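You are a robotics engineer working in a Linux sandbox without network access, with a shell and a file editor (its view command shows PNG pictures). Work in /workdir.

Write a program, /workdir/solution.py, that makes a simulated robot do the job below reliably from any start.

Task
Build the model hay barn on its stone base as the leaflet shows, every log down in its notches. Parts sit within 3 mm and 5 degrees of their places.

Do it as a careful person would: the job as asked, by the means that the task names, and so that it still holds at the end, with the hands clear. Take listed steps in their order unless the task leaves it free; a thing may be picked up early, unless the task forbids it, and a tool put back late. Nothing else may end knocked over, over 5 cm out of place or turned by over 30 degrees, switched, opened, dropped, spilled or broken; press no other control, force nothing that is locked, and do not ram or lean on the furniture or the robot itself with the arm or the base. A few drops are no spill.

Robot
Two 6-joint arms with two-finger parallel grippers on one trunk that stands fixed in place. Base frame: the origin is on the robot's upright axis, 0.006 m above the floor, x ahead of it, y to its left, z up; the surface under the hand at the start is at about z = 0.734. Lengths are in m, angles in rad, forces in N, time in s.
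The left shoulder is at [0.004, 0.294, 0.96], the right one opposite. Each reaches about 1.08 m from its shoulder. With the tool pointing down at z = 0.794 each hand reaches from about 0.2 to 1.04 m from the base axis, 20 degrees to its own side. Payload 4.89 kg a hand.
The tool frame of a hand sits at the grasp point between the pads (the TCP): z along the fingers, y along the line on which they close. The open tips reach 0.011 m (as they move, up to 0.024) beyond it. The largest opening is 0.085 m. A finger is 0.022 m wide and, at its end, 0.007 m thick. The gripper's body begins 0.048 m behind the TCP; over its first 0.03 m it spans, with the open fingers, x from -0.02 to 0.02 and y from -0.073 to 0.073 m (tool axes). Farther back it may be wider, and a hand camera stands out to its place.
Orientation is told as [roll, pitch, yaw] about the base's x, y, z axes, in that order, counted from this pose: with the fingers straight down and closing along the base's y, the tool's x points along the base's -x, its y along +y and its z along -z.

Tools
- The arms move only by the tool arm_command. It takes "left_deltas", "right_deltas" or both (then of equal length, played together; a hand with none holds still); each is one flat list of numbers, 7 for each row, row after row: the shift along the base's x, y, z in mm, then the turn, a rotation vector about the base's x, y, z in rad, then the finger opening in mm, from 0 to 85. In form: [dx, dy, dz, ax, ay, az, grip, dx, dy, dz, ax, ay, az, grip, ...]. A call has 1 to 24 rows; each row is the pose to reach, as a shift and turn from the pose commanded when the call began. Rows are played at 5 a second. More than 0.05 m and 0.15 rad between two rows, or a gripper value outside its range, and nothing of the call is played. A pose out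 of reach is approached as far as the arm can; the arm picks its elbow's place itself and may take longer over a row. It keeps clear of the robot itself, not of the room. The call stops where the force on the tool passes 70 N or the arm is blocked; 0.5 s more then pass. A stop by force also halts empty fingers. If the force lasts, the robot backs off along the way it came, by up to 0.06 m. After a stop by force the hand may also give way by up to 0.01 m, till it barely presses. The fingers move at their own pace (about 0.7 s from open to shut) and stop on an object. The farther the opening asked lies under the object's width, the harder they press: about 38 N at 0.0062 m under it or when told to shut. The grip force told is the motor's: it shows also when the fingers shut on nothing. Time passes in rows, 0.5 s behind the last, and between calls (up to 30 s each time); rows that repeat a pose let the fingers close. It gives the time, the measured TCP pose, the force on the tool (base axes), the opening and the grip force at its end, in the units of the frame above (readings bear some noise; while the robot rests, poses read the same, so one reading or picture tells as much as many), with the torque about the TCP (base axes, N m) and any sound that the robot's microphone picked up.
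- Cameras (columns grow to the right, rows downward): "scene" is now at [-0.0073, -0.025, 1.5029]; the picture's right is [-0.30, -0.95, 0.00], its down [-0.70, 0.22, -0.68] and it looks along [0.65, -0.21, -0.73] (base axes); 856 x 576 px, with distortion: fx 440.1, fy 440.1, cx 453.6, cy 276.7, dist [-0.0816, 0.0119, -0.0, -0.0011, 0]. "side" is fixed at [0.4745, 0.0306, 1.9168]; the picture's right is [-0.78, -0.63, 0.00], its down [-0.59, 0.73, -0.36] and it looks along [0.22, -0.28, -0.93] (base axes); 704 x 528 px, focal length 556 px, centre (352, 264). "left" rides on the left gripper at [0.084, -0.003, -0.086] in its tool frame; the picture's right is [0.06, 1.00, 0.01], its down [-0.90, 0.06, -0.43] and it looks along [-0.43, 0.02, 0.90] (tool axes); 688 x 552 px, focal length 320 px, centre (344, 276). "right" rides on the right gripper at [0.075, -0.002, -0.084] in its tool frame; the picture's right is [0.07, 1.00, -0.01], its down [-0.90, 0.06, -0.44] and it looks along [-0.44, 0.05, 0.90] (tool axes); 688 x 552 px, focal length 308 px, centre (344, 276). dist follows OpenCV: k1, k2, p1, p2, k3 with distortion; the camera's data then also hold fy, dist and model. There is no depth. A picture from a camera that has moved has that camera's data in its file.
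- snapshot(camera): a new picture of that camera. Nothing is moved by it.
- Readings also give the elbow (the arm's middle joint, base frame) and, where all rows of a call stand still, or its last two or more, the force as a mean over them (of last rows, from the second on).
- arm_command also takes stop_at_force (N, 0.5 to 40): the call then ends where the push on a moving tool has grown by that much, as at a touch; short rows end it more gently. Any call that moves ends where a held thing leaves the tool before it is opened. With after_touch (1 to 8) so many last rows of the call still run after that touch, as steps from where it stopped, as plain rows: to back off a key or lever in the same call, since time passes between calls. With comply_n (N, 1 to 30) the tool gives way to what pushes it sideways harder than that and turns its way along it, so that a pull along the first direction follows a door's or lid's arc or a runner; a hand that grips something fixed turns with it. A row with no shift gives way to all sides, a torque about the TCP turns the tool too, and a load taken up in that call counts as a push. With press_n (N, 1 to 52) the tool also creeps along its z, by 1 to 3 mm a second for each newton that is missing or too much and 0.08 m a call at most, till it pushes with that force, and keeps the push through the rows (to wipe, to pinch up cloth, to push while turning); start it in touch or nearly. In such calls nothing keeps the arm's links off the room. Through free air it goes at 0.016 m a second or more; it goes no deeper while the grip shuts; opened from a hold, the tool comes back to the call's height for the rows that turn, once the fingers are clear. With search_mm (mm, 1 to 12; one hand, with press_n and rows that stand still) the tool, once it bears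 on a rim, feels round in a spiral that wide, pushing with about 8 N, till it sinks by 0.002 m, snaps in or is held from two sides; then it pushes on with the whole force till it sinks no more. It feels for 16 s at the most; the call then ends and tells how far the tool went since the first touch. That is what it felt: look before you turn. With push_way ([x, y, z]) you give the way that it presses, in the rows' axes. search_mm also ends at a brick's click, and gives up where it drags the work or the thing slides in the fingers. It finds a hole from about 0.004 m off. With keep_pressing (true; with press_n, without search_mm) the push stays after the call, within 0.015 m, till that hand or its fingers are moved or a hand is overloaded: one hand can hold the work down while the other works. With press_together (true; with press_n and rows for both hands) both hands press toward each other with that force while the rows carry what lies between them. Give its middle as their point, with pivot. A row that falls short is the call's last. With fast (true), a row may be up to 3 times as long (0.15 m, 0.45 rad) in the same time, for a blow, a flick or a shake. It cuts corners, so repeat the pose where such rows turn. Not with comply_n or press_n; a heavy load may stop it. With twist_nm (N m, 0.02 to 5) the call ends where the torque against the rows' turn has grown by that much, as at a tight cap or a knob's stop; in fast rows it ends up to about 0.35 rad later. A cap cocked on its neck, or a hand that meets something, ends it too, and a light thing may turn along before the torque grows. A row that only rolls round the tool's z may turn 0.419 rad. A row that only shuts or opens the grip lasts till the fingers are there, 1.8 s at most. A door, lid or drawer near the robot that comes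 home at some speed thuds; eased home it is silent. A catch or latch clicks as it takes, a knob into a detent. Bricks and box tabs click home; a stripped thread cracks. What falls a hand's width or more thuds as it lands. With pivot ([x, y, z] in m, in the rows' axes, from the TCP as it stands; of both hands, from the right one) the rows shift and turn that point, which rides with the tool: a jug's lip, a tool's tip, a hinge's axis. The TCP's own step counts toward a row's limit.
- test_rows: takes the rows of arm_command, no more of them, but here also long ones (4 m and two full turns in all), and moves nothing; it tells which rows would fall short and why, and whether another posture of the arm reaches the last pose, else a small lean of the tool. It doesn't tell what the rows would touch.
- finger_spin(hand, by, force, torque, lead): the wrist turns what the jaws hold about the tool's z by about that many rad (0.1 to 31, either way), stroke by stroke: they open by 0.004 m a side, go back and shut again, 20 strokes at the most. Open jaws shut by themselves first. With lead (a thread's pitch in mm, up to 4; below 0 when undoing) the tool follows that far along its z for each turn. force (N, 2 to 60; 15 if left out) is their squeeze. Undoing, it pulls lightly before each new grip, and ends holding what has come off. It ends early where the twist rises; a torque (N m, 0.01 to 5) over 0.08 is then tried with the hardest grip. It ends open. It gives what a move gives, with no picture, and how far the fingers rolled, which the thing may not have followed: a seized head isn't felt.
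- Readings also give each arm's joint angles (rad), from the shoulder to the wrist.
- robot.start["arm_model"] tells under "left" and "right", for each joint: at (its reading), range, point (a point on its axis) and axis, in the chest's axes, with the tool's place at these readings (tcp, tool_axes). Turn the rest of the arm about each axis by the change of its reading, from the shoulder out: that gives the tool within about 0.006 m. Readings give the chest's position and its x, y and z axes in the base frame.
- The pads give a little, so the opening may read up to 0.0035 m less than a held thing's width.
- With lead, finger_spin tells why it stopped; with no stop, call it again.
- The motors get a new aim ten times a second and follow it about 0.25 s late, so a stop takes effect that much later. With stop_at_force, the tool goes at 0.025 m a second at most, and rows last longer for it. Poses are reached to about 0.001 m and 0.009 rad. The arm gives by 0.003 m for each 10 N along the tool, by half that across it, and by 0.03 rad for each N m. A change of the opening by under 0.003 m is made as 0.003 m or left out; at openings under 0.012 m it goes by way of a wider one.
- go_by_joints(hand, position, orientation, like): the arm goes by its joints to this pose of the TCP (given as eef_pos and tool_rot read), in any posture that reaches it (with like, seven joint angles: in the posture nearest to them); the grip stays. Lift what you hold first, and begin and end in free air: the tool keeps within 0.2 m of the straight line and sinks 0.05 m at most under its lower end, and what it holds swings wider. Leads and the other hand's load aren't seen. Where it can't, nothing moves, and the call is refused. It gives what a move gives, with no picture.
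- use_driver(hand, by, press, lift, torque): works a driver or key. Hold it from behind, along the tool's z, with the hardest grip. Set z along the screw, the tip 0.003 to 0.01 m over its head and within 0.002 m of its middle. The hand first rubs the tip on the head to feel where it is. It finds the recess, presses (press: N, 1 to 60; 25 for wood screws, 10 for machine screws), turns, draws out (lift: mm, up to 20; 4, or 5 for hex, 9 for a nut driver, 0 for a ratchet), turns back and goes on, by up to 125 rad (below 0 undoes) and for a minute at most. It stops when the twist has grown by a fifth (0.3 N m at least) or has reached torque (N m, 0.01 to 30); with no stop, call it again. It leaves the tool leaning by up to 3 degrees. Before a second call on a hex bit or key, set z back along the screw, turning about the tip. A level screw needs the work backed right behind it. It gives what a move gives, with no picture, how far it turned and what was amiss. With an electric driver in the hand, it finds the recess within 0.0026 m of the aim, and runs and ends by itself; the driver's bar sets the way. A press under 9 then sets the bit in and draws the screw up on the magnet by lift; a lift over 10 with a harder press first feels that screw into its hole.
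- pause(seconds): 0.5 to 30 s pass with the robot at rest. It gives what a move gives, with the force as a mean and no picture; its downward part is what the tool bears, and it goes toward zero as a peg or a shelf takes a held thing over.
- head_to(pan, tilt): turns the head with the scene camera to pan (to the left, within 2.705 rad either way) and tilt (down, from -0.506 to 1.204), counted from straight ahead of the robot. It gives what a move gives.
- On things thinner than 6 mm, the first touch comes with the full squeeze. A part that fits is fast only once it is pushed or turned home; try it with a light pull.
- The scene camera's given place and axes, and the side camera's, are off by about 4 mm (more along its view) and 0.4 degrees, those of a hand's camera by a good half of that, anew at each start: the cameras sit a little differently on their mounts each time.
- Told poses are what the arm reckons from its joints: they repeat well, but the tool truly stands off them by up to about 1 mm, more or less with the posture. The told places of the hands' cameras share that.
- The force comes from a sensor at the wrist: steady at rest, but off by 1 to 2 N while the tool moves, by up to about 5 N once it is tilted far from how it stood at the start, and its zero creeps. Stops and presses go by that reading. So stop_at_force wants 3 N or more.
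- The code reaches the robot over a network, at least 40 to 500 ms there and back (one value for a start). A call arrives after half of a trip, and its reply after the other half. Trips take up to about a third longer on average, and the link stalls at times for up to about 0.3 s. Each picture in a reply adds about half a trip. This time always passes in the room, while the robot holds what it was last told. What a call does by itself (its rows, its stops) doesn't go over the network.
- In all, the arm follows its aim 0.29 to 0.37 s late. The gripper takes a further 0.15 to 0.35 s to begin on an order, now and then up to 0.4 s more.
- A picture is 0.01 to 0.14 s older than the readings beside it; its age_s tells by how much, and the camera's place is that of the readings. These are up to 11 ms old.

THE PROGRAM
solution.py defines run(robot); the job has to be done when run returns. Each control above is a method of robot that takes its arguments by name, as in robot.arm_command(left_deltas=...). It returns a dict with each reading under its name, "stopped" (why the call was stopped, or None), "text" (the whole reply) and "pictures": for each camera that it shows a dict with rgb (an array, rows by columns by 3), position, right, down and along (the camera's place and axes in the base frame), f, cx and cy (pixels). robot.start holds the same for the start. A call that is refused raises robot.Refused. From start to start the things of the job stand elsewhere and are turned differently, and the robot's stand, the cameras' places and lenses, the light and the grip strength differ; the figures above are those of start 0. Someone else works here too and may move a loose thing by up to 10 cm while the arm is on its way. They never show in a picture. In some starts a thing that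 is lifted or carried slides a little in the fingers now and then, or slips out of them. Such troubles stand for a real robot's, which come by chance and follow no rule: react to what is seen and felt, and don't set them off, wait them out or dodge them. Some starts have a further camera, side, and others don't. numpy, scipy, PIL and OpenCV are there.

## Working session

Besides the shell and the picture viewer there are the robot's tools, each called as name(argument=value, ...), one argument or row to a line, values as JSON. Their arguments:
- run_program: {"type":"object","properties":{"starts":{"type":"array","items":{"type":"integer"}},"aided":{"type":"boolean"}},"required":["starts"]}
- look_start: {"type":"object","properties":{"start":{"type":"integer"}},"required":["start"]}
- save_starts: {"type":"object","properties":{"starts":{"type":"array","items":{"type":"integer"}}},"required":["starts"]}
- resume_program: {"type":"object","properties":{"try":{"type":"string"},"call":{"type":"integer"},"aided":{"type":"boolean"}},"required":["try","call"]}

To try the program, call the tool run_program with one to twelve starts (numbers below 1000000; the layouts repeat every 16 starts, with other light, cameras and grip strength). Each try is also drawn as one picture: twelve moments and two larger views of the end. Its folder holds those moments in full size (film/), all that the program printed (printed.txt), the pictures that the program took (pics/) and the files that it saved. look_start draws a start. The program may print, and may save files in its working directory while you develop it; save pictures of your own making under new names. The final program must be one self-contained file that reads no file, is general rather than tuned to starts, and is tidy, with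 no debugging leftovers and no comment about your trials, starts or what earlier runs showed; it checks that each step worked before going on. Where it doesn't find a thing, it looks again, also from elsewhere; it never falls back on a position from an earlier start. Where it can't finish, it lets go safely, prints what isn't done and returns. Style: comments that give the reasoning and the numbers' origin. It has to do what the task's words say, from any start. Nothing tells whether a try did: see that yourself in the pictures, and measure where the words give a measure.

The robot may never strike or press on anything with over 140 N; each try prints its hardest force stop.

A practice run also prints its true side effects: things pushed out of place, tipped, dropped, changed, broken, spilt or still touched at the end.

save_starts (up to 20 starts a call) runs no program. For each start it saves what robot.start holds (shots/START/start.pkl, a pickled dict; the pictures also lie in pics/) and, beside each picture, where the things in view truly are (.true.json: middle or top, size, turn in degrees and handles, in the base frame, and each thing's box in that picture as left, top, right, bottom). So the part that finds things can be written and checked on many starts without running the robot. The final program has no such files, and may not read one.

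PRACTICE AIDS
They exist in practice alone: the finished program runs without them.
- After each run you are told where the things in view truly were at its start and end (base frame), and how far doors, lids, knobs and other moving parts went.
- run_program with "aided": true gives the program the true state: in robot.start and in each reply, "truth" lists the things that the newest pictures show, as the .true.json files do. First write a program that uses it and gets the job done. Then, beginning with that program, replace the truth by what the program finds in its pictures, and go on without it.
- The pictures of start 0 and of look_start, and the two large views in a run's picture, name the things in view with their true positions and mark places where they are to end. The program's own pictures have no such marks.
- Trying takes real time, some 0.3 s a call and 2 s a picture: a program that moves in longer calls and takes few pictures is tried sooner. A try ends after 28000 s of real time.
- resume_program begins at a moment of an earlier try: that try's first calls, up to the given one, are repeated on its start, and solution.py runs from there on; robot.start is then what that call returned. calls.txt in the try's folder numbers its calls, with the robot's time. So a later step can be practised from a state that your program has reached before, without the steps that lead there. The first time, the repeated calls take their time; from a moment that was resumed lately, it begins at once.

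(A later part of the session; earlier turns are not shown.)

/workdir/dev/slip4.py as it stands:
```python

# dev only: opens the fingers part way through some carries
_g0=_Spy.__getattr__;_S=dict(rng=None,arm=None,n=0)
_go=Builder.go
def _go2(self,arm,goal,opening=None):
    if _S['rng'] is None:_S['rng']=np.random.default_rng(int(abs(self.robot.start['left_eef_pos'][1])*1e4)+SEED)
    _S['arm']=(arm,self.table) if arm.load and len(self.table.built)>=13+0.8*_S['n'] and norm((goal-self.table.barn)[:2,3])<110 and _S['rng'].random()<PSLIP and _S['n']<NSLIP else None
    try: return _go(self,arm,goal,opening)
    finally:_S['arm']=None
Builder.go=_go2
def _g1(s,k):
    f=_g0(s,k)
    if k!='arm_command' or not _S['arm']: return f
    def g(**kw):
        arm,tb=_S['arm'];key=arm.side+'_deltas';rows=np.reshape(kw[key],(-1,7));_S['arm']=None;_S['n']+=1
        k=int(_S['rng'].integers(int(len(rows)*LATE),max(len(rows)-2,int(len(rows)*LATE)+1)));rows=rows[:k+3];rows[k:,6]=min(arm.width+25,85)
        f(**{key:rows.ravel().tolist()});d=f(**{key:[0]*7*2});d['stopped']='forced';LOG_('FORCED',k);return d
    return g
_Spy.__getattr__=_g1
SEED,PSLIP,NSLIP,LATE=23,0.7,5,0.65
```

```bash
cd /workdir && sed -n 291,560p src/60_job.py; sh mk.sh dev/slip4.py
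```

```text
            # The arm gives by 0.3 mm for each newton, so this presses with about 4 N more.
            goal = raised(arm.tool, -1.2)
            arm.play([goal] + arm.line(goal, pose(move.shift) @ goal, 5), stop_at_force=15)
            LOG_("  slid", (arm.tool - goal)[:3, 3], arm.force)
            part.T = pose((arm.tool - goal)[:3, 3] * (1, 1, 0)) @ part.T
        self.planner.failed.append(move.tool)
        arm.move(arm.drawn_in(raised(arm.aim, HOVER)), step=10)
        self.table.loose = [other for other in self.table.loose if other is not part]
        self.doubts.append(part.middle)

    def pick(self, move):
        arm, grasp, table, shape = move.arm, move.grasp, self.table, move.part.shape
        planned = move.start @ grasp.tool
        self.approach(arm, move.part, planned, grasp.opening)
        goal = min(alike(shape, move.part.T), key=lambda T: norm(turn_between(T, move.start))) @ grasp.tool
        if not (move.part.shape is shape and norm(turn_between(goal, planned)) < 10 * DEG and arm.reaches(goal, -4)
                and self.planner.is_clear(arm, goal, grasp.opening, self.planner.obstacles(move.part), 0.5)):
            raise Setback(f"the {shape.name} needs another grasp")
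        arm.move(backed_off(goal, HOVER - 8), opening=grasp.opening)
        self.close_on(arm, goal, grasp, shape)
        table.loose = [part for part in table.loose if part is not move.part]
        arm.load = shape, inv(grasp.tool)
        arm.move(arm.drawn_in(raised(goal, HOVER)), step=15)
        self.check_load(arm)
        self.see_load(arm)

    def hand_over(self, giver):
        """Pass a part that was taken by its side or back to the other hand.  Returns that arm."""
        taker, shape, opening = self.planner.other(giver), giver.load[0], self.grasps[giver].opening
        plan = self.planner.meeting(giver, giver.load, opening)
        if plan is None:
            raise Setback(f"the {shape.name} can't be passed on as it is held")
        grasp, taking, T = plan
        LOG_(" hand over", grasp.params, desc(T))
        self.travel(giver, T @ inv(giver.load[1]))
        self.go(taker, T @ taking @ pose(-Z * HOVER), grasp.opening)
        self.see_load(giver)
        goal = giver.tool @ giver.load[1] @ taking
        if too_close(hand_shape(opening), giver.tool, hand_shape(grasp.opening), goal, 2):
            raise Setback(f"the {shape.name} has slid too far to be passed on")
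        taker.move(goal @ pose(-Z * 35), step=10)
        self.close_on(taker, goal, grasp, shape)
        giver.grip(opening)
        giver.load, taker.load = None, (shape, inv(taking))
        giver.move(giver.aim @ pose(-Z * HOVER), step=10)
        self.park(giver)
        self.see_load(taker)
        return taker

    # ---- putting it down

    def lower(self, arm, goal, way):
        """Come down along `way`, slowly over the last bit, till the part bears.  Returns whether it does."""
        near, beyond = pose(-14 * way) @ goal, pose(5 * way) @ goal
        free = arm.play(arm.line(arm.aim, near, 4) + arm.line(near, beyond, 1.5), stop_at_force=TOUCH)
        self.check_load(arm)
        return not free

    def let_go(self, arm, distance):
        arm.grip(self.grasps[arm].opening)
        arm.load = None
        arm.settle()
        arm.move(arm.drawn_in(backed_off(arm.aim, distance)), step=10)

    def set_down(self, arm):
        shape, held = arm.load
        spot = self.planner.free_spot(arm, self.grasps[arm].face)
        if spot is None:
            self.dead_ends += 1
            raise Setback(f"there is no room to set the {shape.name} down")
        self.travel(arm, raised(spot @ inv(held), HOVER))
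        # If the part can't be made out, the table is found by touch alone.
        seen = self.measure_load(arm, arm.look(self.table))
        hover = arm.aim
        self.lower(arm, spot @ inv(arm.load[1]), -Z)
        if seen and apply(arm.tool @ arm.load[1] - spot, shape.corners)[:, 2].min() > 10:
            arm.move(hover, step=10)
            self.planner.taken.append((shape, spot))
            raise BarnSetback(f"something lies where the {shape.name} was to be set down", spot[:3, 3])
        LOG_("  put", desc(spot), desc(inv(spot) @ arm.tool @ arm.load[1]), arm.force)
        self.let_go(arm, HOVER)
        part = Part(shape, spot)
        if not self.see_part(arm.look(self.table), part):
            raise Setback(f"the {shape.name} didn't stay as it was set down", part.middle)
        self.table.loose.append(part)

    def lower_anywhere(self, arm):
        """The last resort: feel the way straight down, so that the part doesn't fall when it is let go."""
        self.lower(arm, arm.drawn_in(raised(arm.aim, self.table.height + LOG - arm.aim[2, 3])), -Z)
        self.let_go(arm, HOVER)

    def seat(self, move):
        arm, table, shape = move.arm, self.table, move.part.shape
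        inner, top, down = inv(table.barn) @ move.end, table.barn, -(table.barn @ move.seat)[:3, 2]

        def tool_at(height, aside=0 * X):
            return pose(-height * down) @ top @ inner @ pose(aside) @ inv(arm.load[1])

        def too_high():
            return off_place(shape, arm.tool @ arm.load[1], top @ inner)[2]

        self.travel(arm, arm.drawn_in(tool_at(OVER_SEAT)))
        # A notch takes a part from 1 mm off.  If that isn't enough, the aim is moved by as much.
        for aside in (0 * X, Y, -Y, X, -X):
            view = self.see_load(arm)
            top = self.see_barn(view, arm.carried())
            if not (arm.reaches(tool_at(0), -8) and self.planner.is_clear(
                    arm, tool_at(0), move.grasp.opening, self.planner.obstacles(), 0)):
                raise Setback(f"the {shape.name} has slid too far in the fingers")
            borne = self.lower(arm, tool_at(0, aside), down)
            LOG_("  down", desc(inv(top @ inner) @ arm.tool @ arm.load[1]), arm.force)
            if too_high() > WELL_IN or shape is PANEL:
                # It may have slid in the fingers on the way, and a panel has no notch to make up for that.
                self.see_load(arm)
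            if WELL_IN < too_high() < 2 * NOTCH_DEPTH and shape is not PANEL:
                # Caught on a notch's bevel: pushed gently and free to give way, it slides in.
                arm.play([arm.aim] * 8, press_n=8, comply_n=1, push_way=down.tolist())
                arm.settle()
                self.check_load(arm)
                LOG_("  push", desc(inv(top @ inner) @ arm.tool @ arm.load[1]), arm.force)
            if borne and too_high() <= WELL_IN:
                break
            if too_high() > 3 * NOTCH_DEPTH:
                # Higher than it would lie even beside its notches.
                arm.move(arm.drawn_in(raised(arm.aim, OVER_SEAT)), step=10)
                raise BarnSetback(f"something lies where the {shape.name} belongs")
            arm.move(tool_at(OVER_SEAT, aside), step=10)
        else:
            raise BarnSetback(f"the {shape.name} doesn't go down")
        # Moved to its very place while still in hand, the part sets the walls under it upright.
        # A panel that has yet to tip onto the slope is only moved lengthwise.
        now, place = arm.tool @ arm.load[1], table.barn @ move.seat
        shift = -apply(inv(place), now[:3, 3]) * (1, off_place(shape, now, place)[2] < NOTCH_DEPTH, 0)
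        if norm(shift) > 0.5:
            arm.play([pose(place[:3, :3] @ shift.clip(-2, 2)) @ arm.aim] * 2)
            LOG_("  shift", shift, apply(inv(place), (arm.tool @ arm.load[1])[:3, 3]), arm.force)
        self.let_go(arm, OVER_SEAT)
        self.tries[id(move.seat)] += 1
        self.check_seat(arm.look(table), shape, move.seat)

    def check_seat(self, view, shape, seat):
        """Count a part as built if the picture shows it in its seat, else as loose."""
        table = self.table
        top = self.see_barn(view, [(shape, table.barn @ seat)])
        seated = best_of(view, [(shape, SAME)], top @ seat, grid((8, 1), (2, 1)), table.standing())
        # One picture tells depth poorly.  If the part seems to lie below its
        # seat, which can't be, it is measured again as lying right on it.
        for spread in ((2, 2, 3, 0.02, 0.04, 0.02), (2, 2, 0.1, 0.001, 0.001, 0.02)):
            T, support = fit([view], [(shape, SAME)], seated, spread, table.standing(), reach=(6, 3, 2))
            if (inv(seated) @ T)[2, 3] > -0.5:
                break
        error = seat_error(shape, T, table.barn @ seat)
        LOG_("  done", desc(inv(table.barn @ seat) @ T), round(support, 2), round(error, 1))
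        if support < 0.62:
            raise BarnSetback(f"the {shape.name} isn't in its seat")
        # Laying it a third time wouldn't better a part that is just within the task's measure.
        if error > (IN_PLACE if self.tries[id(seat)] < 2 else 3):
            table.loose.append(Part(shape, T))
            raise BarnSetback(f"the {shape.name} is {error:.1f} mm off its place")
        table.built.append((shape, seat))

    # ---- the whole barn

    def work(self):
        """Do the most pressing thing.  Returns whether there is more to do."""
        table = self.table
        loaded = [arm for arm in self.arms if arm.load]
        if self.barn_in_doubt:
            # Nothing can be planned, or even set down, without knowing where
            # it stands.  But a look past a load isn't taken as the last word.
            self.find_barn()
            if not loaded:
                self.barn_in_doubt = False
                self.doubts.append(table.barn[:3, 3])
        if loaded:
            self.set_down(loaded[0])
        elif self.doubts:
            self.study(self.doubts.pop())
        elif table.next_step() is None:
            # With the hands off it, the barn must still stand as it was built.
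            found = self.find_barn()
            self.study(table.barn[:3, 3])
            if found and table.next_step() is None:
                return False
            self.dead_ends += 1
        elif self.unfound is None or table.missing() - self.unfound:
            self.take_stock()
            if table.missing():
                self.study(table.barn[:3, 3])
            self.unfound = table.missing()
        elif move := self.planner.next_move():
            self.carry_out(move)
        else:
            # Before giving up, everything that matters is looked at and tried afresh.
            self.dead_ends += 1
            self.planner.failed.clear()
            self.unfound = None
            suspect = [table.next_step()[0], *(table.counts() - KIT)]
            for part in table.loose[:]:
                if part.shape in suspect:
                    table.loose.remove(part)
                    self.doubts.append(part.middle)
        return True

    def carry_out(self, move):
        if isinstance(move, Slide):
            LOG_("slide", move.part.shape.name, move.arm.side, desc(move.tool), move.shift)
            self.slide(move)
            return
        LOG_(move.part.shape.name, move.arm.side, move.grasp.params, move.start[:2, 3].round(), "seat" if move.seat is not None else "table", move.arm.reply["clock"])
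        self.pick(move)
        if move.seat is not None:
            self.seat(move)
        else:
            self.set_down(self.hand_over(move.arm) if move.grasp.face else move.arm)

    def build(self):
        for _ in range(PATIENCE):
            try:
                if self.dead_ends >= 3 or not self.work():
                    return
            except Setback as setback:
                print(setback)
                self.doubts += [] if setback.place is None else [setback.place]
                self.barn_in_doubt |= isinstance(setback, BarnSetback)

    def finish(self):
        """Put down what is still in hand, bring the hands clear, and tell what isn't done."""
        for arm in sorted(self.arms, key=lambda arm: not arm.load):
            for step in [self.set_down, self.lower_anywhere]:
                with suppress(Setback, self.robot.Refused):
                    if arm.load:
                        step(arm)
            try:
                self.park(arm)
            except Setback:
                arm.move(arm.drawn_in(backed_off(arm.aim, 2 * HOVER)), step=10)
        undone = KIT - Counter(shape for shape, _ in self.table.built)
        if undone:
            print("Not in place on the barn:", ", ".join(f"{count} x {shape.name}" for shape, count in undone.items()))
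        else:
            print("The barn is built.")


def run(robot):
    builder = Builder(robot)
    try:
        builder.survey()
        builder.build()
    except (Setback, robot.Refused) as trouble:
        print("Giving up:", trouble)
    finally:
        builder.finish()
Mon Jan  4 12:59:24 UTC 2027
```

run_program(
  starts=[473,474,486,487,488,489],
)

```text
start 473: the program ran to its end; ended at 1793 s after 773 calls; force stops 0; side effects: none; picture: runs/036_start473/film.png
truly, at the start (base frame, m): barn base middle [0.641, -0.212, 0.755], turned 75.0 degrees; short log middle [0.662, -0.482, 0.749], turned -7.0 degrees; short log middle [0.879, -0.74, 0.749], turned 160.0 degrees; long log middle [0.792, -0.677, 0.749], turned 4.0 degrees; long log middle [0.867, -0.618, 0.749], turned -17.0 degrees; short log middle [0.841, -0.468, 0.749], turned -68.0 degrees; short log middle [0.613, -0.402, 0.749], turned -178.0 degrees; long log middle [0.644, -0.756, 0.749], turned 163.0 degrees; long log middle [0.717, 0.106, 0.749], turned -6.0 degrees; short log middle [0.747, 0.005, 0.749], turned -176.0 degrees; short log middle [0.767, 0.058, 0.749], turned -4.0 degrees; long log middle [0.693, -0.547, 0.749], turned -1.0 degrees; long log middle [0.556, -0.649, 0.749], turned -9.0 degrees; long log middle [0.745, -0.065, 0.749], turned -9.0 degrees; gable middle [0.796, 0.155, 0.761], turned -12.0 degrees; roof panel middle [0.991, 0.118, 0.748], turned -129.0 degrees
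truly, at the end (base frame, m): barn base middle [0.641, -0.212, 0.755], turned 75.0 degrees; short log middle [0.658, -0.148, 0.794], turned 165.0 degrees; short log middle [0.548, -0.137, 0.749], turned -99.0 degrees; long log middle [0.518, -0.129, 0.749], turned 88.0 degrees; long log middle [0.683, -0.223, 0.783], turned 75.0 degrees; short log middle [0.533, -0.021, 0.751], turned -4.0 degrees; short log middle [0.624, -0.276, 0.771], turned 165.0 degrees; long log middle [0.644, -0.756, 0.749], turned 163.0 degrees; long log middle [0.601, -0.487, 0.749], turned -106.0 degrees; short log middle [0.623, -0.275, 0.794], turned -15.0 degrees; short log middle [0.658, -0.148, 0.771], turned -15.0 degrees; long log middle [0.599, -0.2, 0.783], turned 75.0 degrees; long log middle [0.598, -0.201, 0.805], turned 75.0 degrees; long log middle [0.683, -0.223, 0.805], turned -105.0 degrees; gable middle [0.752, -0.055, 0.761], turned -34.0 degrees; roof panel middle [0.991, 0.118, 0.748], turned -129.0 degrees
a long log slipped out
a short log slipped out
the left arm didn't get through
a gable slipped out
the gable doesn't lie as it did
the long log needs another grasp
something lies where the long log was to be set do
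the short log can't be made out in the fingers
the long log doesn't lie as it did
the short log doesn't lie as it did
the short log doesn't lie as it did
the barn doesn't look as it should
there is no room to set the short log down
there is no room to set the short log down
there is no room to set the short log down
Not in place on the barn: 2 x short log, 3 x long log, 2 x gable, 2 x roof p

start 474: the program ran to its end; ended at 2421 s after 1183 calls; force stops 0; side effects: none; picture: runs/036_start474/film.png
truly, at the start (base frame, m): barn base middle [0.612, 0.061, 0.747], turned 13.0 degrees; short log middle [0.998, -0.243, 0.742], turned -14.0 degrees; short log middle [0.533, -0.251, 0.742], turned 179.0 degrees; long log middle [0.773, -0.465, 0.742], turned -156.0 degrees; long log middle [0.852, -0.178, 0.742], turned -81.0 degrees; short log middle [0.665, 0.406, 0.742], turned 3.0 degrees; short log middle [0.72, -0.406, 0.742], turned 9.0 degrees; long log middle [0.711, -0.131, 0.742], turned -3.0 degrees; long log middle [1.033, -0.432, 0.742], turned 174.0 degrees; short log middle [0.696, -0.179, 0.742], turned -9.0 degrees; short log middle [0.687, 0.225, 0.742], turned 180.0 degrees; long log middle [0.673, 0.338, 0.742], turned 9.0 degrees; long log middle [0.689, 0.271, 0.742], turned -1.0 degrees; long log middle [0.738, -0.299, 0.742], turned -163.0 degrees; gable middle [0.513, 0.302, 0.753], turned 78.0 degrees; roof panel middle [0.883, 0.397, 0.741], turned 92.0 degrees
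truly, at the end (base frame, m): barn base middle [0.612, 0.061, 0.747], turned 13.0 degrees; short log middle [0.677, 0.075, 0.786], turned 103.0 degrees; short log middle [0.547, 0.046, 0.808], turned 103.0 degrees; long log middle [0.602, 0.103, 0.82], turned -167.0 degrees; long log middle [0.423, -0.015, 0.743], turned -76.0 degrees; short log middle [0.676, 0.075, 0.808], turned -77.0 degrees; short log middle [0.547, 0.046, 0.786], turned 103.0 degrees; long log middle [0.622, 0.018, 0.774], turned 13.0 degrees; long log middle [0.602, 0.104, 0.797], turned -167.0 degrees; short log middle [0.548, 0.046, 0.763], turned -77.0 degrees; short log middle [0.676, 0.075, 0.763], turned 103.0 degrees; long log middle [0.602, 0.104, 0.774], turned 13.0 degrees; long log middle [0.621, 0.018, 0.82], turned 12.0 degrees; long log middle [0.622, 0.018, 0.797], turned -167.0 degrees; gable middle [0.626, -0.09, 0.742], turned 11.0 degrees; roof panel middle [0.883, 0.397, 0.741], turned 92.0 degrees
the right arm didn't get through
the right arm didn't get through
the gable didn't stay as it was set down
the long log needs another grasp
the long log needs another grasp
the long log doesn't go down
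the long log doesn't lie as it did
the long log doesn't lie as it did
the short log doesn't lie as it did
the fingers didn't get hold of the gable
the fingers didn't get hold of the long log
the fingers didn't get hold of the long log
the fingers didn't get hold of the long log
the long log needs another grasp
the fingers didn't get hold of the gable
the gable needs another grasp
the fingers didn't get hold of the gable
the gable didn't stay as it was set down
the gable doesn't lie as it did
the gable doesn't lie as it did
the gable doesn't lie as it did
the fingers didn't get hold of the gable
the gable didn't stay as it was set down
the gable doesn't lie as it did
the gable doesn't lie as it did
the gable doesn't lie as it did
the gable doesn't lie as it did
the fingers didn't get hold of the gable
the gable didn't stay as it was set down
the gable doesn't lie as it did
the gable doesn't lie as it did
the gable doesn't lie as it did
the gable doesn't lie as it did
the gable doesn't lie as it did
the gable doesn't lie as it did
the gable doesn't lie as it did
the gable doesn't lie as it did
the gable doesn't lie as it did
the gable doesn't lie as it did
the gable doesn't lie as it did
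the gable doesn't lie as it did
the gable doesn't lie as it did
Not in place on the barn: 1 x long log, 1 x gable, 2 x roof panel

start 486: the program ran to its end; ended at 1256 s after 556 calls; force stops 0; side effects: none; picture: runs/036_start486/film.png
truly, at the start (base frame, m): barn base middle [0.71, -0.114, 0.749], turned -85.0 degrees; short log middle [0.757, 0.055, 0.744], turned 179.0 degrees; short log middle [0.609, -0.572, 0.744], turned 24.0 degrees; long log middle [0.632, -0.404, 0.744], turned -9.0 degrees; long log middle [0.803, -0.654, 0.744], turned -175.0 degrees; short log middle [0.884, -0.538, 0.744], turned -1.0 degrees; short log middle [0.952, -0.382, 0.744], turned -2.0 degrees; long log middle [0.713, -0.281, 0.744], turned -6.0 degrees; long log middle [0.75, 0.205, 0.744], turned -179.0 degrees; short log middle [0.922, -0.474, 0.744], turned -19.0 degrees; short log middle [0.621, -0.444, 0.744], turned -9.0 degrees; long log middle [0.833, 0.144, 0.744], turned -6.0 degrees; long log middle [0.747, 0.099, 0.744], turned -4.0 degrees; long log middle [0.721, -0.329, 0.744], turned 177.0 degrees; gable middle [0.695, 0.28, 0.755], turned 13.0 degrees; roof panel middle [1.037, 0.217, 0.743], turned 91.0 degrees
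truly, at the end (base frame, m): barn base middle [0.71, -0.114, 0.749], turned -85.0 degrees; short log middle [0.704, -0.048, 0.766], turned -175.0 degrees; short log middle [0.715, -0.18, 0.811], turned 5.0 degrees; long log middle [0.665, -0.118, 0.822], turned 95.0 degrees; long log middle [0.753, -0.11, 0.822], turned -85.0 degrees; short log middle [0.703, -0.048, 0.788], turned 5.0 degrees; short log middle [0.715, -0.18, 0.766], turned 5.0 degrees; long log middle [0.666, -0.117, 0.777], turned 95.0 degrees; long log middle [0.753, -0.109, 0.8], turned 95.0 degrees; short log middle [0.715, -0.179, 0.788], turned 5.0 degrees; short log middle [0.703, -0.048, 0.811], turned 5.0 degrees; long log middle [0.71, -0.115, 0.867], turned 95.0 degrees; long log middle [0.753, -0.11, 0.777], turned -85.0 degrees; long log middle [0.665, -0.117, 0.8], turned -85.0 degrees; gable middle [0.704, -0.049, 0.845], turned 5.0 degrees; roof panel middle [0.656, -0.118, 0.861], turned -85.0 degrees
a long log slipped out
the short log is 2.2 mm off its place
a long log slipped out
a gable slipped out
a long log slipped out
a long log slipped out
a roof panel slipped out
a roof panel slipped out
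The barn is built.

start 487: the program ran to its end; ended at 817 s after 403 calls; force stops 0; side effects: none; picture: runs/036_start487/film.png
truly, at the start (base frame, m): barn base middle [0.598, -0.173, 0.766], turned -18.0 degrees; short log middle [1.018, -0.519, 0.761], turned 180.0 degrees; short log middle [0.741, -0.007, 0.761], turned -179.0 degrees; long log middle [0.966, -0.468, 0.761], turned 10.0 degrees; long log middle [0.724, -0.37, 0.761], turned 10.0 degrees; short log middle [0.694, 0.176, 0.761], turned -166.0 degrees; short log middle [0.726, 0.11, 0.761], turned 7.0 degrees; long log middle [0.741, -0.311, 0.761], turned 15.0 degrees; long log middle [0.883, -0.634, 0.761], turned 180.0 degrees; short log middle [0.659, -0.434, 0.761], turned -5.0 degrees; short log middle [0.728, -0.478, 0.761], turned 4.0 degrees; long log middle [0.732, -0.532, 0.761], turned -168.0 degrees; long log middle [0.711, 0.059, 0.761], turned 13.0 degrees; long log middle [0.828, -0.581, 0.761], turned 179.0 degrees; gable middle [0.597, 0.233, 0.772], turned -1.0 degrees; roof panel middle [0.928, 0.184, 0.76], turned 34.0 degrees
truly, at the end (base frame, m): barn base middle [0.598, -0.173, 0.766], turned -18.0 degrees; short log middle [0.661, -0.193, 0.828], turned -108.0 degrees; short log middle [0.661, -0.194, 0.782], turned -108.0 degrees; long log middle [0.598, -0.173, 0.884], turned -17.0 degrees; long log middle [0.585, -0.216, 0.816], turned -17.0 degrees; short log middle [0.535, -0.154, 0.828], turned -108.0 degrees; short log middle [0.535, -0.154, 0.805], turned 72.0 degrees; long log middle [0.584, -0.216, 0.794], turned -18.0 degrees; long log middle [0.611, -0.132, 0.839], turned 163.0 degrees; short log middle [0.535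, -0.154, 0.782], turned 72.0 degrees; short log middle [0.661, -0.193, 0.805], turned 72.0 degrees; long log middle [0.612, -0.132, 0.816], turned 163.0 degrees; long log middle [0.612, -0.132, 0.794], turned -18.0 degrees; long log middle [0.584, -0.216, 0.839], turned 162.0 degrees; gable middle [0.534, -0.153, 0.862], turned 72.0 degrees; roof panel middle [0.581, -0.224, 0.877], turned -18.0 degrees
a gable slipped out
a roof panel slipped out
a roof panel slipped out
The barn is built.

start 488: the program ran to its end; ended at 1205 s after 573 calls; force stops 0; side effects: none; picture: runs/036_start488/film.png
truly, at the start (base frame, m): barn base middle [0.7, -0.203, 0.754], turned -154.0 degrees; short log middle [0.964, -0.623, 0.749], turned -147.0 degrees; short log middle [0.932, -0.492, 0.749], turned 168.0 degrees; long log middle [0.594, -0.667, 0.749], turned -179.0 degrees; long log middle [0.722, -0.414, 0.749], turned 14.0 degrees; short log middle [0.604, -0.606, 0.749], turned 175.0 degrees; short log middle [0.67, 0.035, 0.749], turned 1.0 degrees; long log middle [0.826, -0.338, 0.749], turned -2.0 degrees; long log middle [0.651, 0.141, 0.749], turned 3.0 degrees; short log middle [0.753, -0.497, 0.749], turned -172.0 degrees; short log middle [0.674, -0.559, 0.749], turned -16.0 degrees; long log middle [0.767, -0.67, 0.749], turned 60.0 degrees; long log middle [0.67, 0.089, 0.749], turned -175.0 degrees; long log middle [0.727, -0.044, 0.749], turned 9.0 degrees; gable middle [0.73, 0.331, 0.76], turned -167.0 degrees; roof panel middle [1.022, 0.129, 0.748], turned -162.0 degrees
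truly, at the end (base frame, m): barn base middle [0.7, -0.203, 0.754], turned -154.0 degrees; short log middle [0.76, -0.174, 0.816], turned 115.0 degrees; short log middle [0.76, -0.174, 0.793], turned 116.0 degrees; long log middle [0.72, -0.242, 0.827], turned -154.0 degrees; long log middle [0.719, -0.242, 0.804], turned 25.0 degrees; short log middle [0.641, -0.231, 0.816], turned 115.0 degrees; short log middle [0.64, -0.231, 0.77], turned -64.0 degrees; long log middle [0.719, -0.242, 0.782], turned 26.0 degrees; long log middle [0.681, -0.163, 0.827], turned 26.0 degrees; short log middle [0.76, -0.174, 0.77], turned 115.0 degrees; short log middle [0.641, -0.231, 0.793], turned -65.0 degrees; long log middle [0.7, -0.202, 0.872], turned -154.0 degrees; long log middle [0.682, -0.163, 0.804], turned -155.0 degrees; long log middle [0.681, -0.163, 0.782], turned 26.0 degrees; gable middle [0.641, -0.231, 0.85], turned 116.0 degrees; roof panel middle [0.722, -0.251, 0.865], turned -154.0 degrees
a short log slipped out
a gable slipped out
a gable slipped out
the gable is 2.3 mm off its place
a long log slipped out
a long log slipped out
the fingers didn't get hold of the roof panel
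a roof panel slipped out
a roof panel slipped out
a roof panel slipped out
The barn is built.

start 489: the program ran to its end; ended at 1138 s after 498 calls; force stops 0; side effects: none; picture: runs/036_start489/film.png
truly, at the start (base frame, m): barn base middle [0.641, -0.212, 0.755], turned 75.0 degrees; short log middle [0.662, -0.482, 0.749], turned -7.0 degrees; short log middle [0.879, -0.74, 0.749], turned 160.0 degrees; long log middle [0.792, -0.677, 0.749], turned 4.0 degrees; long log middle [0.867, -0.618, 0.749], turned -17.0 degrees; short log middle [0.841, -0.468, 0.749], turned -68.0 degrees; short log middle [0.613, -0.402, 0.749], turned -178.0 degrees; long log middle [0.644, -0.756, 0.749], turned 163.0 degrees; long log middle [0.717, 0.106, 0.749], turned -6.0 degrees; short log middle [0.747, 0.005, 0.749], turned -176.0 degrees; short log middle [0.767, 0.058, 0.749], turned -4.0 degrees; long log middle [0.693, -0.547, 0.749], turned -1.0 degrees; long log middle [0.556, -0.649, 0.749], turned -9.0 degrees; long log middle [0.745, -0.065, 0.749], turned -9.0 degrees; gable middle [0.796, 0.155, 0.761], turned -12.0 degrees; roof panel middle [0.991, 0.118, 0.748], turned -129.0 degrees
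truly, at the end (base frame, m): barn base middle [0.641, -0.212, 0.755], turned 75.0 degrees; short log middle [0.623, -0.275, 0.794], turned -15.0 degrees; short log middle [0.659, -0.148, 0.816], turned 165.0 degrees; long log middle [0.598, -0.201, 0.828], turned 75.0 degrees; long log middle [0.684, -0.223, 0.828], turned 75.0 degrees; short log middle [0.624, -0.276, 0.816], turned -15.0 degrees; short log middle [0.623, -0.276, 0.771], turned 165.0 degrees; long log middle [0.641, -0.213, 0.873], turned 75.0 degrees; long log middle [0.598, -0.2, 0.782], turned -105.0 degrees; short log middle [0.658, -0.148, 0.771], turned 165.0 degrees; short log middle [0.658, -0.148, 0.794], turned -15.0 degrees; long log middle [0.683, -0.223, 0.805], turned 75.0 degrees; long log middle [0.598, -0.2, 0.805], turned 75.0 degrees; long log middle [0.683, -0.223, 0.782], turned 75.0 degrees; gable middle [0.658, -0.148, 0.85], turned -15.0 degrees; roof panel middle [0.589, -0.198, 0.866], turned 75.0 degrees
a gable slipped out
a gable slipped out
the fingers didn't get hold of the long log
a long log slipped out
a roof panel slipped out
a roof panel slipped out
The barn is built.
```

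```bash
cd /workdir && cat dev/lv.sh; sh dev/lv.sh 036_start473 | grep -n "" | sed -n '/FORCED/,$p' | cut -c1-190 | grep -v " gap " | head -170
```

```text
grep -v " gap \|stock" runs/$1/log.txt | sed 's/  */ /g; s/np.float64//g; s/np.float32//g; s/array//g' | tr '\n' '~' | sed 's/~ \[view \([0-9]*\) [a-z]*\]/ v\1/g' | tr '~' '\n' | cut -c1-${2:-130}
175:FORCED 20
176:!! the left arm didn't get through
177: call 310 721.0 0.0 0.032 stopped in row 14 (left hand): the held thing left the tool; the commanded pose is now the measured one
178:drop at [ 497.6 -239.1 833.3 179.3 -0.1 74.9] barn [-63.5 131.3 94.7 179.3 -0.1 0.1]
179:!! a gable slipped out v96 v97 v98 v99 v100
180: stray 6005 0.66 [('gable', ([ 542. , -282.4, 798.5, 179.9, -0.7, -70.2]), 0.95)]
181: top 11 True 0.89 5.9 [ 1.7 3.4 2.7 0.3 2.2 -1.7]
182: top 12 True 0.53 2.4 [-1.9 -1.5 -0.7 -1.8 0.2 -0. ]
183: top 13 True 0.91 6.2 [-4.5 2.4 5.8 -2.6 0. -0.2]
184:studied [ 497.7 -239.8 814.9] 6 12 []
185:long log right (0, 0, 0, 0) [ 686. -226.] table 739.7 v101
186: pick True True [ 0.3 -0.7 0.9 -0.1 0.5 0.1] [0.82, 0.75, 0.93, 0.86]
187: gripped 757.2 22.0 [ 0.6 0.5 -0.1] v102
188: held [ 0.4 -0. -0.5 -0.3 -0.4 0.1] 0.68 22.0
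189: held [ 0.4 -0.1 -0.5 -0.6 -0.4 0.1] 0.68 22.0 v103
190: held [ 0. -0. 0. -0.1 -0.1 -0. ] 0.87 22.0
191: put [ 729.3 -375.5 738.6 0. 0. -106.6] [ 0. 0.1 -0.2 0.2 0.1 0.2] [ 0.3 0.3 -0.5] v104
192: pick False True [-0.2 0.5 0.2 0. 0.1 0.1] [0.82, 0.68, 0.97, 0.8]
193:gable right (0, 0, 0, 0) [ 662. -152.] table 775.5 v105
194: pick True True [13.5 -0.1 0.8 -1.8 0.1 -0.3] [0.43]
195:!! the gable doesn't lie as it did v106 v107 v108 v109 v110
196: stray 9399 0.7 [('gable', ([ 644.9, -188.8, 834.8, -2.2, 14.4, -33.8]), 0.93)]
197: top 9 True 0.89 3.2 [ 1.7 -1.4 -0.1 2.3 -0.2 -0.5]
198: top 10 True 0.89 6.2 [-5.2 0.8 5.6 -4. -0.1 -0.4]
199: top 11 True 0.61 4.6 [-1.4 -2.4 2.7 1.3 -1.3 -1.2]
200:studied [ 661.6 -153.1 855.8] 8 10 []
201:gable right (0, 0, 0, 0) [ 645. -189.] table 803.0 v111
202: pick True True [-0.1 -0.2 0.2 0.1 -0.2 0. ] [0.95]
203: gripped 818.5 22.0 [1.2 0.5 1. ] v112
204: held [-0.4 -0.2 -0.2 -0.5 0.2 -0.1] 0.93 22.0 v113
205: held [ 0. 0. 0. 0. -0.1 0. ] 0.93 22.0
206: put [751.7 -56.3 738.6 0. 0. -33.9] [-0. 0.4 0.2 0.1 -0.3 0.2] [0.2 0. 1.5] v114
207: pick False True [ 0.3 0.6 0.2 0. -0.2 0.2] [0.96]
208:long log right (0, 0, 0, 0) [ 598. -201.] table 835.8 v115
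209: pick True False [23.7 -4.3 3.6 -0.3 1.3 -1.7] [0.72, 0.68, 0.47, 0.41]
210:!! the long log needs another grasp v116 v117 v118 v119 v120 v121 v122 v123 v124 v125 v126 v127 v128 v129 v130 v131 v132
211: stray 1365 1.01 [('long log', ([ 601.3, -202.9, 820.4, -0.3, -2. , 73. ]), 0.86)]
212: top 7 True 0.87 5.9 [ 1. 2.7 3. -0.3 2.4 -1.5]
213: top 8 False 0.6 3.9 [-1.2 -2.9 1.3 -5.3 -0.9 -0.8]
214: top 9 True 0.81 2.9 [ 1.3 -1.5 1.2 1.4 0.4 -0.6]
215:studied [ 640.9 -212.2 738.6] 11 8 []
216:long log right (0, 0, 0, 0) [ 686. -225.] table 907.6 v133
217: pick True True [-0.1 0.1 1.2 0.3 0.4 -0.1] [0.83, 0.7, 0.9, 0.88]
218: gripped 926.7 22.0 [ 0.3 -0.2 0.8] v134
219: held [ 0.1 0.1 -2.3 0.2 0.7 -0.1] 0.65 22.0
220: held [-0.8 0.6 -5.5 0.1 2.9 0.2] 0.53 22.0 v135
221: held [ 0.4 -0. 1.8 0.2 -1.4 -0.1] 0.94 22.0
222:!! something lies where the long log was to be set down v136
223:base [ 641.3 -212.4 738.2 0. 0.1 74.9] 0.6 v137
224: held [-0. 0. 0.1 0.1 0.3 0.1] 0.88 22.0
225: put [ 489.9 -358.8 738.6 0. 0. -59. ] [0.1 0.3 0.2 0.1 0.1 0.3] [1. 0.6 0.5] v138
226: pick False True [ 0. 0.6 0.2 -0. 0.1 0.3] [0.79, 0.59, 0.9, 0.76] v139
227:base [ 643.9 -213.1 740.1 0. -0.1 73. ] 0.58 v140 v141 v142 v143 v144
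228: stray 10213 0.73 [('gable', ([ 525.9, -267.3, 799.1, -177.5, -25.8, -46.8]), (0.59))]
229: stray 5572 0.98 [('long log', ([ 529.1, -128.1, 748.9, 89.5, -0.2, -91.8]), (0.71))]
230: stray 2286 0.99 [('short log', ([ 548.3, -137.4, 738.8, 0.4, -0.3, 81.2]), 0.85)]
231: stray 1262 0.96 [('short log', ([533.2, 14.8, 737.5, 0.8, 0.3, -40.5]), 0.96)]
232: top 5 True 0.9 4.5 [ 0.2 -0.4 3.6 -3.4 0.6 1.4]
233: top 6 True 0.9 2.1 [ 0.2 -0.5 -1.3 1.4 -0.6 1.3]
234: top 7 True 0.81 3.6 [-1.4 -0.1 1.5 0.4 -1.7 0.2]
235:studied [ 643.9 -213.1 740.1] 12 6 [] v145 v146 v147 v148 v149
236: top 3 True 0.92 3.9 [-1.2 0.3 1.2 1. 2.3 0.3]
237: top 4 False 0.94 3.0 [-1.1 0.3 0.7 1.7 -1.8 -0.2]
238: top 5 True 0.85 2.1 [ 0.5 -0.3 -1.4 2.2 0. 1.2]
239:studied [509.4 -79.5 738.6] 14 4 []
240:short log right (0, 0, 0, 0) [ 663. -149.] table 1001.7 v150
241: pick True True [ 0.2 0.1 0.7 0.9 -1.1 -0.1] [0.85, 0.78, 0.58, 0.54]
242: gripped 1018.7 22.0 [0.7 0.4 0.3] v151
243: held [ 1.7 -0.1 1.6 0.4 -2.5 -0.2] 0.55 22.0
244: held [ 1.7 0.3 1.8 1.6 -2.8 -0.2] 0.57 22.0
245:!! the short log can't be made out in the fingers v152
246: held [ 0.4 -0.1 -0.8 0.4 0.9 -0.1] 0.9 22.0
247: put [757.2 23.5 738.6 0. 0. 164.6] [-0.3 -0. 0.2 0.1 0. 0.2] [ 0.6 -0.2 1.4] v153
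248: pick False True [-0.5 0.6 -0.1 -0. 0.1 0.2] [0.87, 0.74, 0.63, 0.49]
249:long log right (0, 0, 0, 0) [ 601. -202.] table 1038.2 v154
250: pick True False [ 1.9 -2. 0.8 -3.6 0.9 -0.2] [0.53, 0.4, 0.47, 0.37]
251:!! the long log doesn't lie as it did v155 v156 v157 v158 v159
252: stray 5758 0.97 [('long log', ([ 608.4, -204.1, 798.4, -4.9, -0.8, 67.5]), 0.9)]
253: top 1 False 0.64 1.8 [-0.3 -0.2 -0.9 2. -0.2 1.1]
254: top 2 False 0.87 5.3 [ 4.6 0.3 -1.4 -1.4 0.2 1.7]
255: top 3 False 0.83 3.3 [-0.4 0.4 1.5 0.3 -1.6 0. ]
256:studied [ 601.4 -202. 808.4] 14 4 []
257:long log right (0, 0, 0, 0) [ 686. -225.] table 1057.6 v160
258: pick True True [-0.2 -0.4 0.9 -0.1 -0.3 -0.3] [0.71, 0.65, 0.83, 0.78]
259: gripped 1076.0 22.0 [0.2 0.5 1.1] v161
260: held [-0.6 0.1 -1. -0.1 1.7 -0.2] 0.63 22.0
261: held [-0.2 0.2 -2.3 -0.1 1.6 -0.3] 0.69 22.0 v162
262: held [ 0.6 -0.2 2.1 0. -1.9 -0.1] 0.88 22.0
263: put [ 905.7 -147.3 738.6 0. 0. -77. ] [-0.1 0.1 -0. -0. -0. 0. ] [0.4 0.3 0.9] v163
264: pick False True [-0.4 0.5 0.2 -0. 0. 0.1] [0.74, 0.69, 0.87, 0.8]
265:short log right (0, 0, 0, 0) [ 625. -277.] table 1094.8 v164
266: pick True True [-1.5 -3.3 1.1 1.6 0.9 -0.6] [0.51, 0.5, 0.44, 0.41]
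267:!! the short log doesn't lie as it did v165 v166 v167 v168 v169
268: stray 8282 1.01 [('long log', ([ 611.6, -201.6, 794.4, 36.7, 7.8, 60.1]), (0.76))]
269: stray 2314 1.02 [('short log', ([ 644.4, -287.5, 784.8, 1. , 1. , -19.1]), 0.69)]
270: top 1 False 0.59 10.0 [-1.1 -0.1 5.3 -1.4 5.4 1.5]
271: top 2 False 0.9 5.4 [ 4.8 -0.1 -1.9 -1.2 0.2 1.7]
272: top 3 True 0.78 4.4 [-1.3 0.9 2. -0.3 -2.1 0.4]
273:studied [ 624.6 -277.1 794.1] 15 3 []
274:long log right (0, 0, 0, 0) [ 612. -202.] table 1112.1 v170
275: pick True True [ 0.3 -0.5 0.2 0.2 0.3 0.1] [0.77, 0.75, 0.95, 0.85]
276: gripped 1130.3 22.0 [2.1 0.8 1.5] v171
277: held [ 0.4 0. -1.2 -0.2 -0.6 -0.2] 0.93 22.0 v172
278: held [-0. -0. 0. -0.2 -0. 0. ] 0.9 22.0
279: put [429.6 -73.9 738.6 0. 0. 89.9] [-0.3 -0. 0.3 -0.2 -0.1 -0. ] [0.9 0.9 0.6] v173
280: pick False True [-0.6 -0.1 0. 0. 0.1 0.1] [0.82, 0.76, 0.96, 0.86] v174 v175 v176 v177 v178 v179 v180 v181 v182 v183 v184 v185 v1
281: stray 3275 1.01 [('short log', ([ 623.2, -280.1, 782.8, 1.2, -0.1, -19.4]), 0.86)]
282: top 1 False 0.79 1.6 [-0.4 0.1 -1.5 -0.4 0.1 1.4]
283: top 2 True 0.86 5.2 [ 4.5 -0.2 -2.1 -1.8 0.5 1.6]
284:studied [ 643.9 -213.1 740.1] 15 3 []
285:long log right (0, 0, 0, 0) [ 601. -201.] table 1216.8 v191
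286: pick True True [-0.1 0.1 0.1 0.1 0.1 0. ] [0.78, 0.74, 0.88, 0.84]
287: gripped 1233.0 22.0 [0.9 0.3 0.6] v192
288: held [ 0.5 -0.1 0. -0.1 -0.5 0. ] 0.69 22.0
289: held [ 0.5 -0.1 0. -0.4 -0.5 0. ] 0.69 22.0 v193
290: held [ 0. 0.1 0. 0.3 -0.1 0. ] 0.87 22.0
291: put [ 601.3 -486.9 738.6 0. 0. 73.5] [-0.1 -0.3 0. 0.3 -0. 0.1] [ 0.5 0.8 -0.3] v194
292: pick False True [-0.5 -0.7 0.1 -0. 0.1 0.1] [0.75, 0.69, 0.97, 0.78]
293:short log right (0, 9, 0, 0) [ 623. -280.] table 1252.3 v195
294: pick True True [14.9 2.5 1.4 -1.7 -0.7 0.7] [0.49, 0.45, 0.45, 0.44]
295:!! the short log doesn't lie as it did v196 v197 v198 v199 v200
296: stray 2523 1.01 [('short log', ([ 557.6, -414.4, 743.5, 49.3, 0.2, 74.2]), 0.77)]
297: top 1 True 0.9 3.2 [-0.4 0.7 -2.3 1.2 -0.9 1.6]
298: top 2 True 0.92 4.9 [ 4.2 -0.8 -3.1 -1.4 0.2 1.6]
299:studied [ 623.2 -280.2 793.8] 17 1 []
300:short log right (0, 0, 0, 0) [ 659. -148.] table 1270.6 v201
301: pick True True [ 1.4 0.5 1. -0.2 -0.1 0.1] [0.87, 0.81, 0.65, 0.64]
302: gripped 1290.6 22.0 [-0.1 0.1 0.5] v202
303: held [-0.4 -0.1 0.7 0.7 0.2 -0. ] 0.89 22.0 v203
304: held [ 0. 0.1 -0.1 0.4 -0.1 0. ] 0.88 22.0
305: put [640.3 71.8 738.6 0. 0. 74.7] [-0.2 -0.2 -0.1 -0.1 -0.1 0.2] [0.3 0.6 1. ] v204
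306: pick False True [ 0. -0.3 -0.3 0. 0. 0.1] [0.89, 0.73, 0.66, 0.55]
307:short log right (0, 9, 0, 0) [ 624. -276.] seat 1309.7 v205
308: pick True True [-0.7 -0.7 1.6 -0.6 1. 0. ] [0.86, 0.78, 0.67, 0.7]
309: gripped 1324.4 22.0 [0.4 0.6 1.3] v206
310: held [-0.3 0.1 -0.9 0.2 0.1 -0.1] 0.91 22.0 v207
311: held [-0. 0. -0. 0.1 0. 0. ] 0.94 22.0
312: base [-0.8 0.7 -0. 0.2] 0.39 True lean [-0.8 3.9 -0.6 1.4] 0.59
313:!! the barn doesn't look as it should v208
314:base [ 640.9 -212.2 738.7 0. 0. 74.8] 0.88 v209
315: held [ 0.1 -0. -0. -0. -0.1 -0. ] 0.89 22.0
316: put [ 447.2 -395.9 738.6 0. 0. -54.5] [-0.2 0. 0.2 -0.2 0. 0. ] [0. 0.5 1.4] v210
317: pick False True [0.2 0.1 0.3 0. 0. 0.1] [0.93, 0.79, 0.67, 0.56] v211
318:base [ 641.1 -212.1 738.6 0.1 0. 74.8] 0.9 v212 v213 v214 v215 v216
319:studied [ 640.9 -212.2 738.7] 17 1 []
320:gable right (2, 0, 0, 0) [ 526. -267.] table 1367.6 v217
321: pick True True [-1.7 0.3 -0.1 0.4 0. 0. ] [0.95]
322: gripped 1382.6 22.0 [0.1 0.3 0.3] v218
323: held [ 1.2 -0.3 1.5 -0.3 -0.3 -0.1] 0.91 22.0
324: hand over (0, 36, 48, 0) [593.3 -45.3 877.6 179. -65.8 90.7] v219
325: held [-0. 0.2 -0.4 0.1 0.3 0.1] 0.81 22.0
326: gripped 1403.8 22.0 [ 0.4 -4.4 -2.6] v220
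327: held [-1. 0. -2.4 -0. 0.7 0.1] 0.87 22.0 v221
328: held [-0. -0.1 0.1 -0. 0.1 -0.1] 0.89 22.0
329: put [606. 154.4 738.6 0. 0. 60.3] [-0.2 -0. -2. 0.1 0.7 -0.1] [ 2. -0.7 -1.1] v222
330: pick False True [ 1.4 -0.3 0.3 -0. 0.1 -0.1] [0.94]
331:short log left (0, 0, 0, 0) [758. 24.] seat 1435.4 v223
332: pick False True [ 0.5 0.6 0.7 -0. 0. 0.1] [0.85, 0.74, 0.61, 0.51]
333: gripped 1450.0 22.0 [-0.9 -1.3 -0.1] v224
334: held [-0.5 0.2 0.2 -0.4 0.3 0. ] 0.87 22.0 v225
335: held [-0.1 -0.1 0.1 -0.2 0.1 -0. ] 0.87 22.0
336: base [ 0.1 -0. -0. 0.1] 0.87 True lean [ 0.1 -0. -0. 0.1] 0.87
337: down [ 0.5 -0.6 0.3 -0.4 -0. -0. ] [-0.7 -0.7 0.2]
338: shift [ 0.5 -0.5 -0. ] [-0.4 -0.5 0.3] [-0.9 -1.9 -0.6] v226
339: base [-0. 0.2 0.1 0. ] 0.83 True lean [0.1 0.2 0.2 0. ] 0.84
340: done [ 0.8 -0.7 0.6 -0.5 -0.2 0. ] 0.86 1.0
341:short log right (0, 0, 0, 0) [ 448. -395.] seat 1415.2 v227
342: pick False True [ 0.4 -0.7 -0.1 0. 0. 0.2] [0.83, 0.72, 0.62, 0.55]
343: gripped 1483.3 22.0 [0.6 0.8 0.7] v228
344: held [ 0.1 0.1 -2. 0.1 -0.4 -0. ] 0.82 22.0 v229
```

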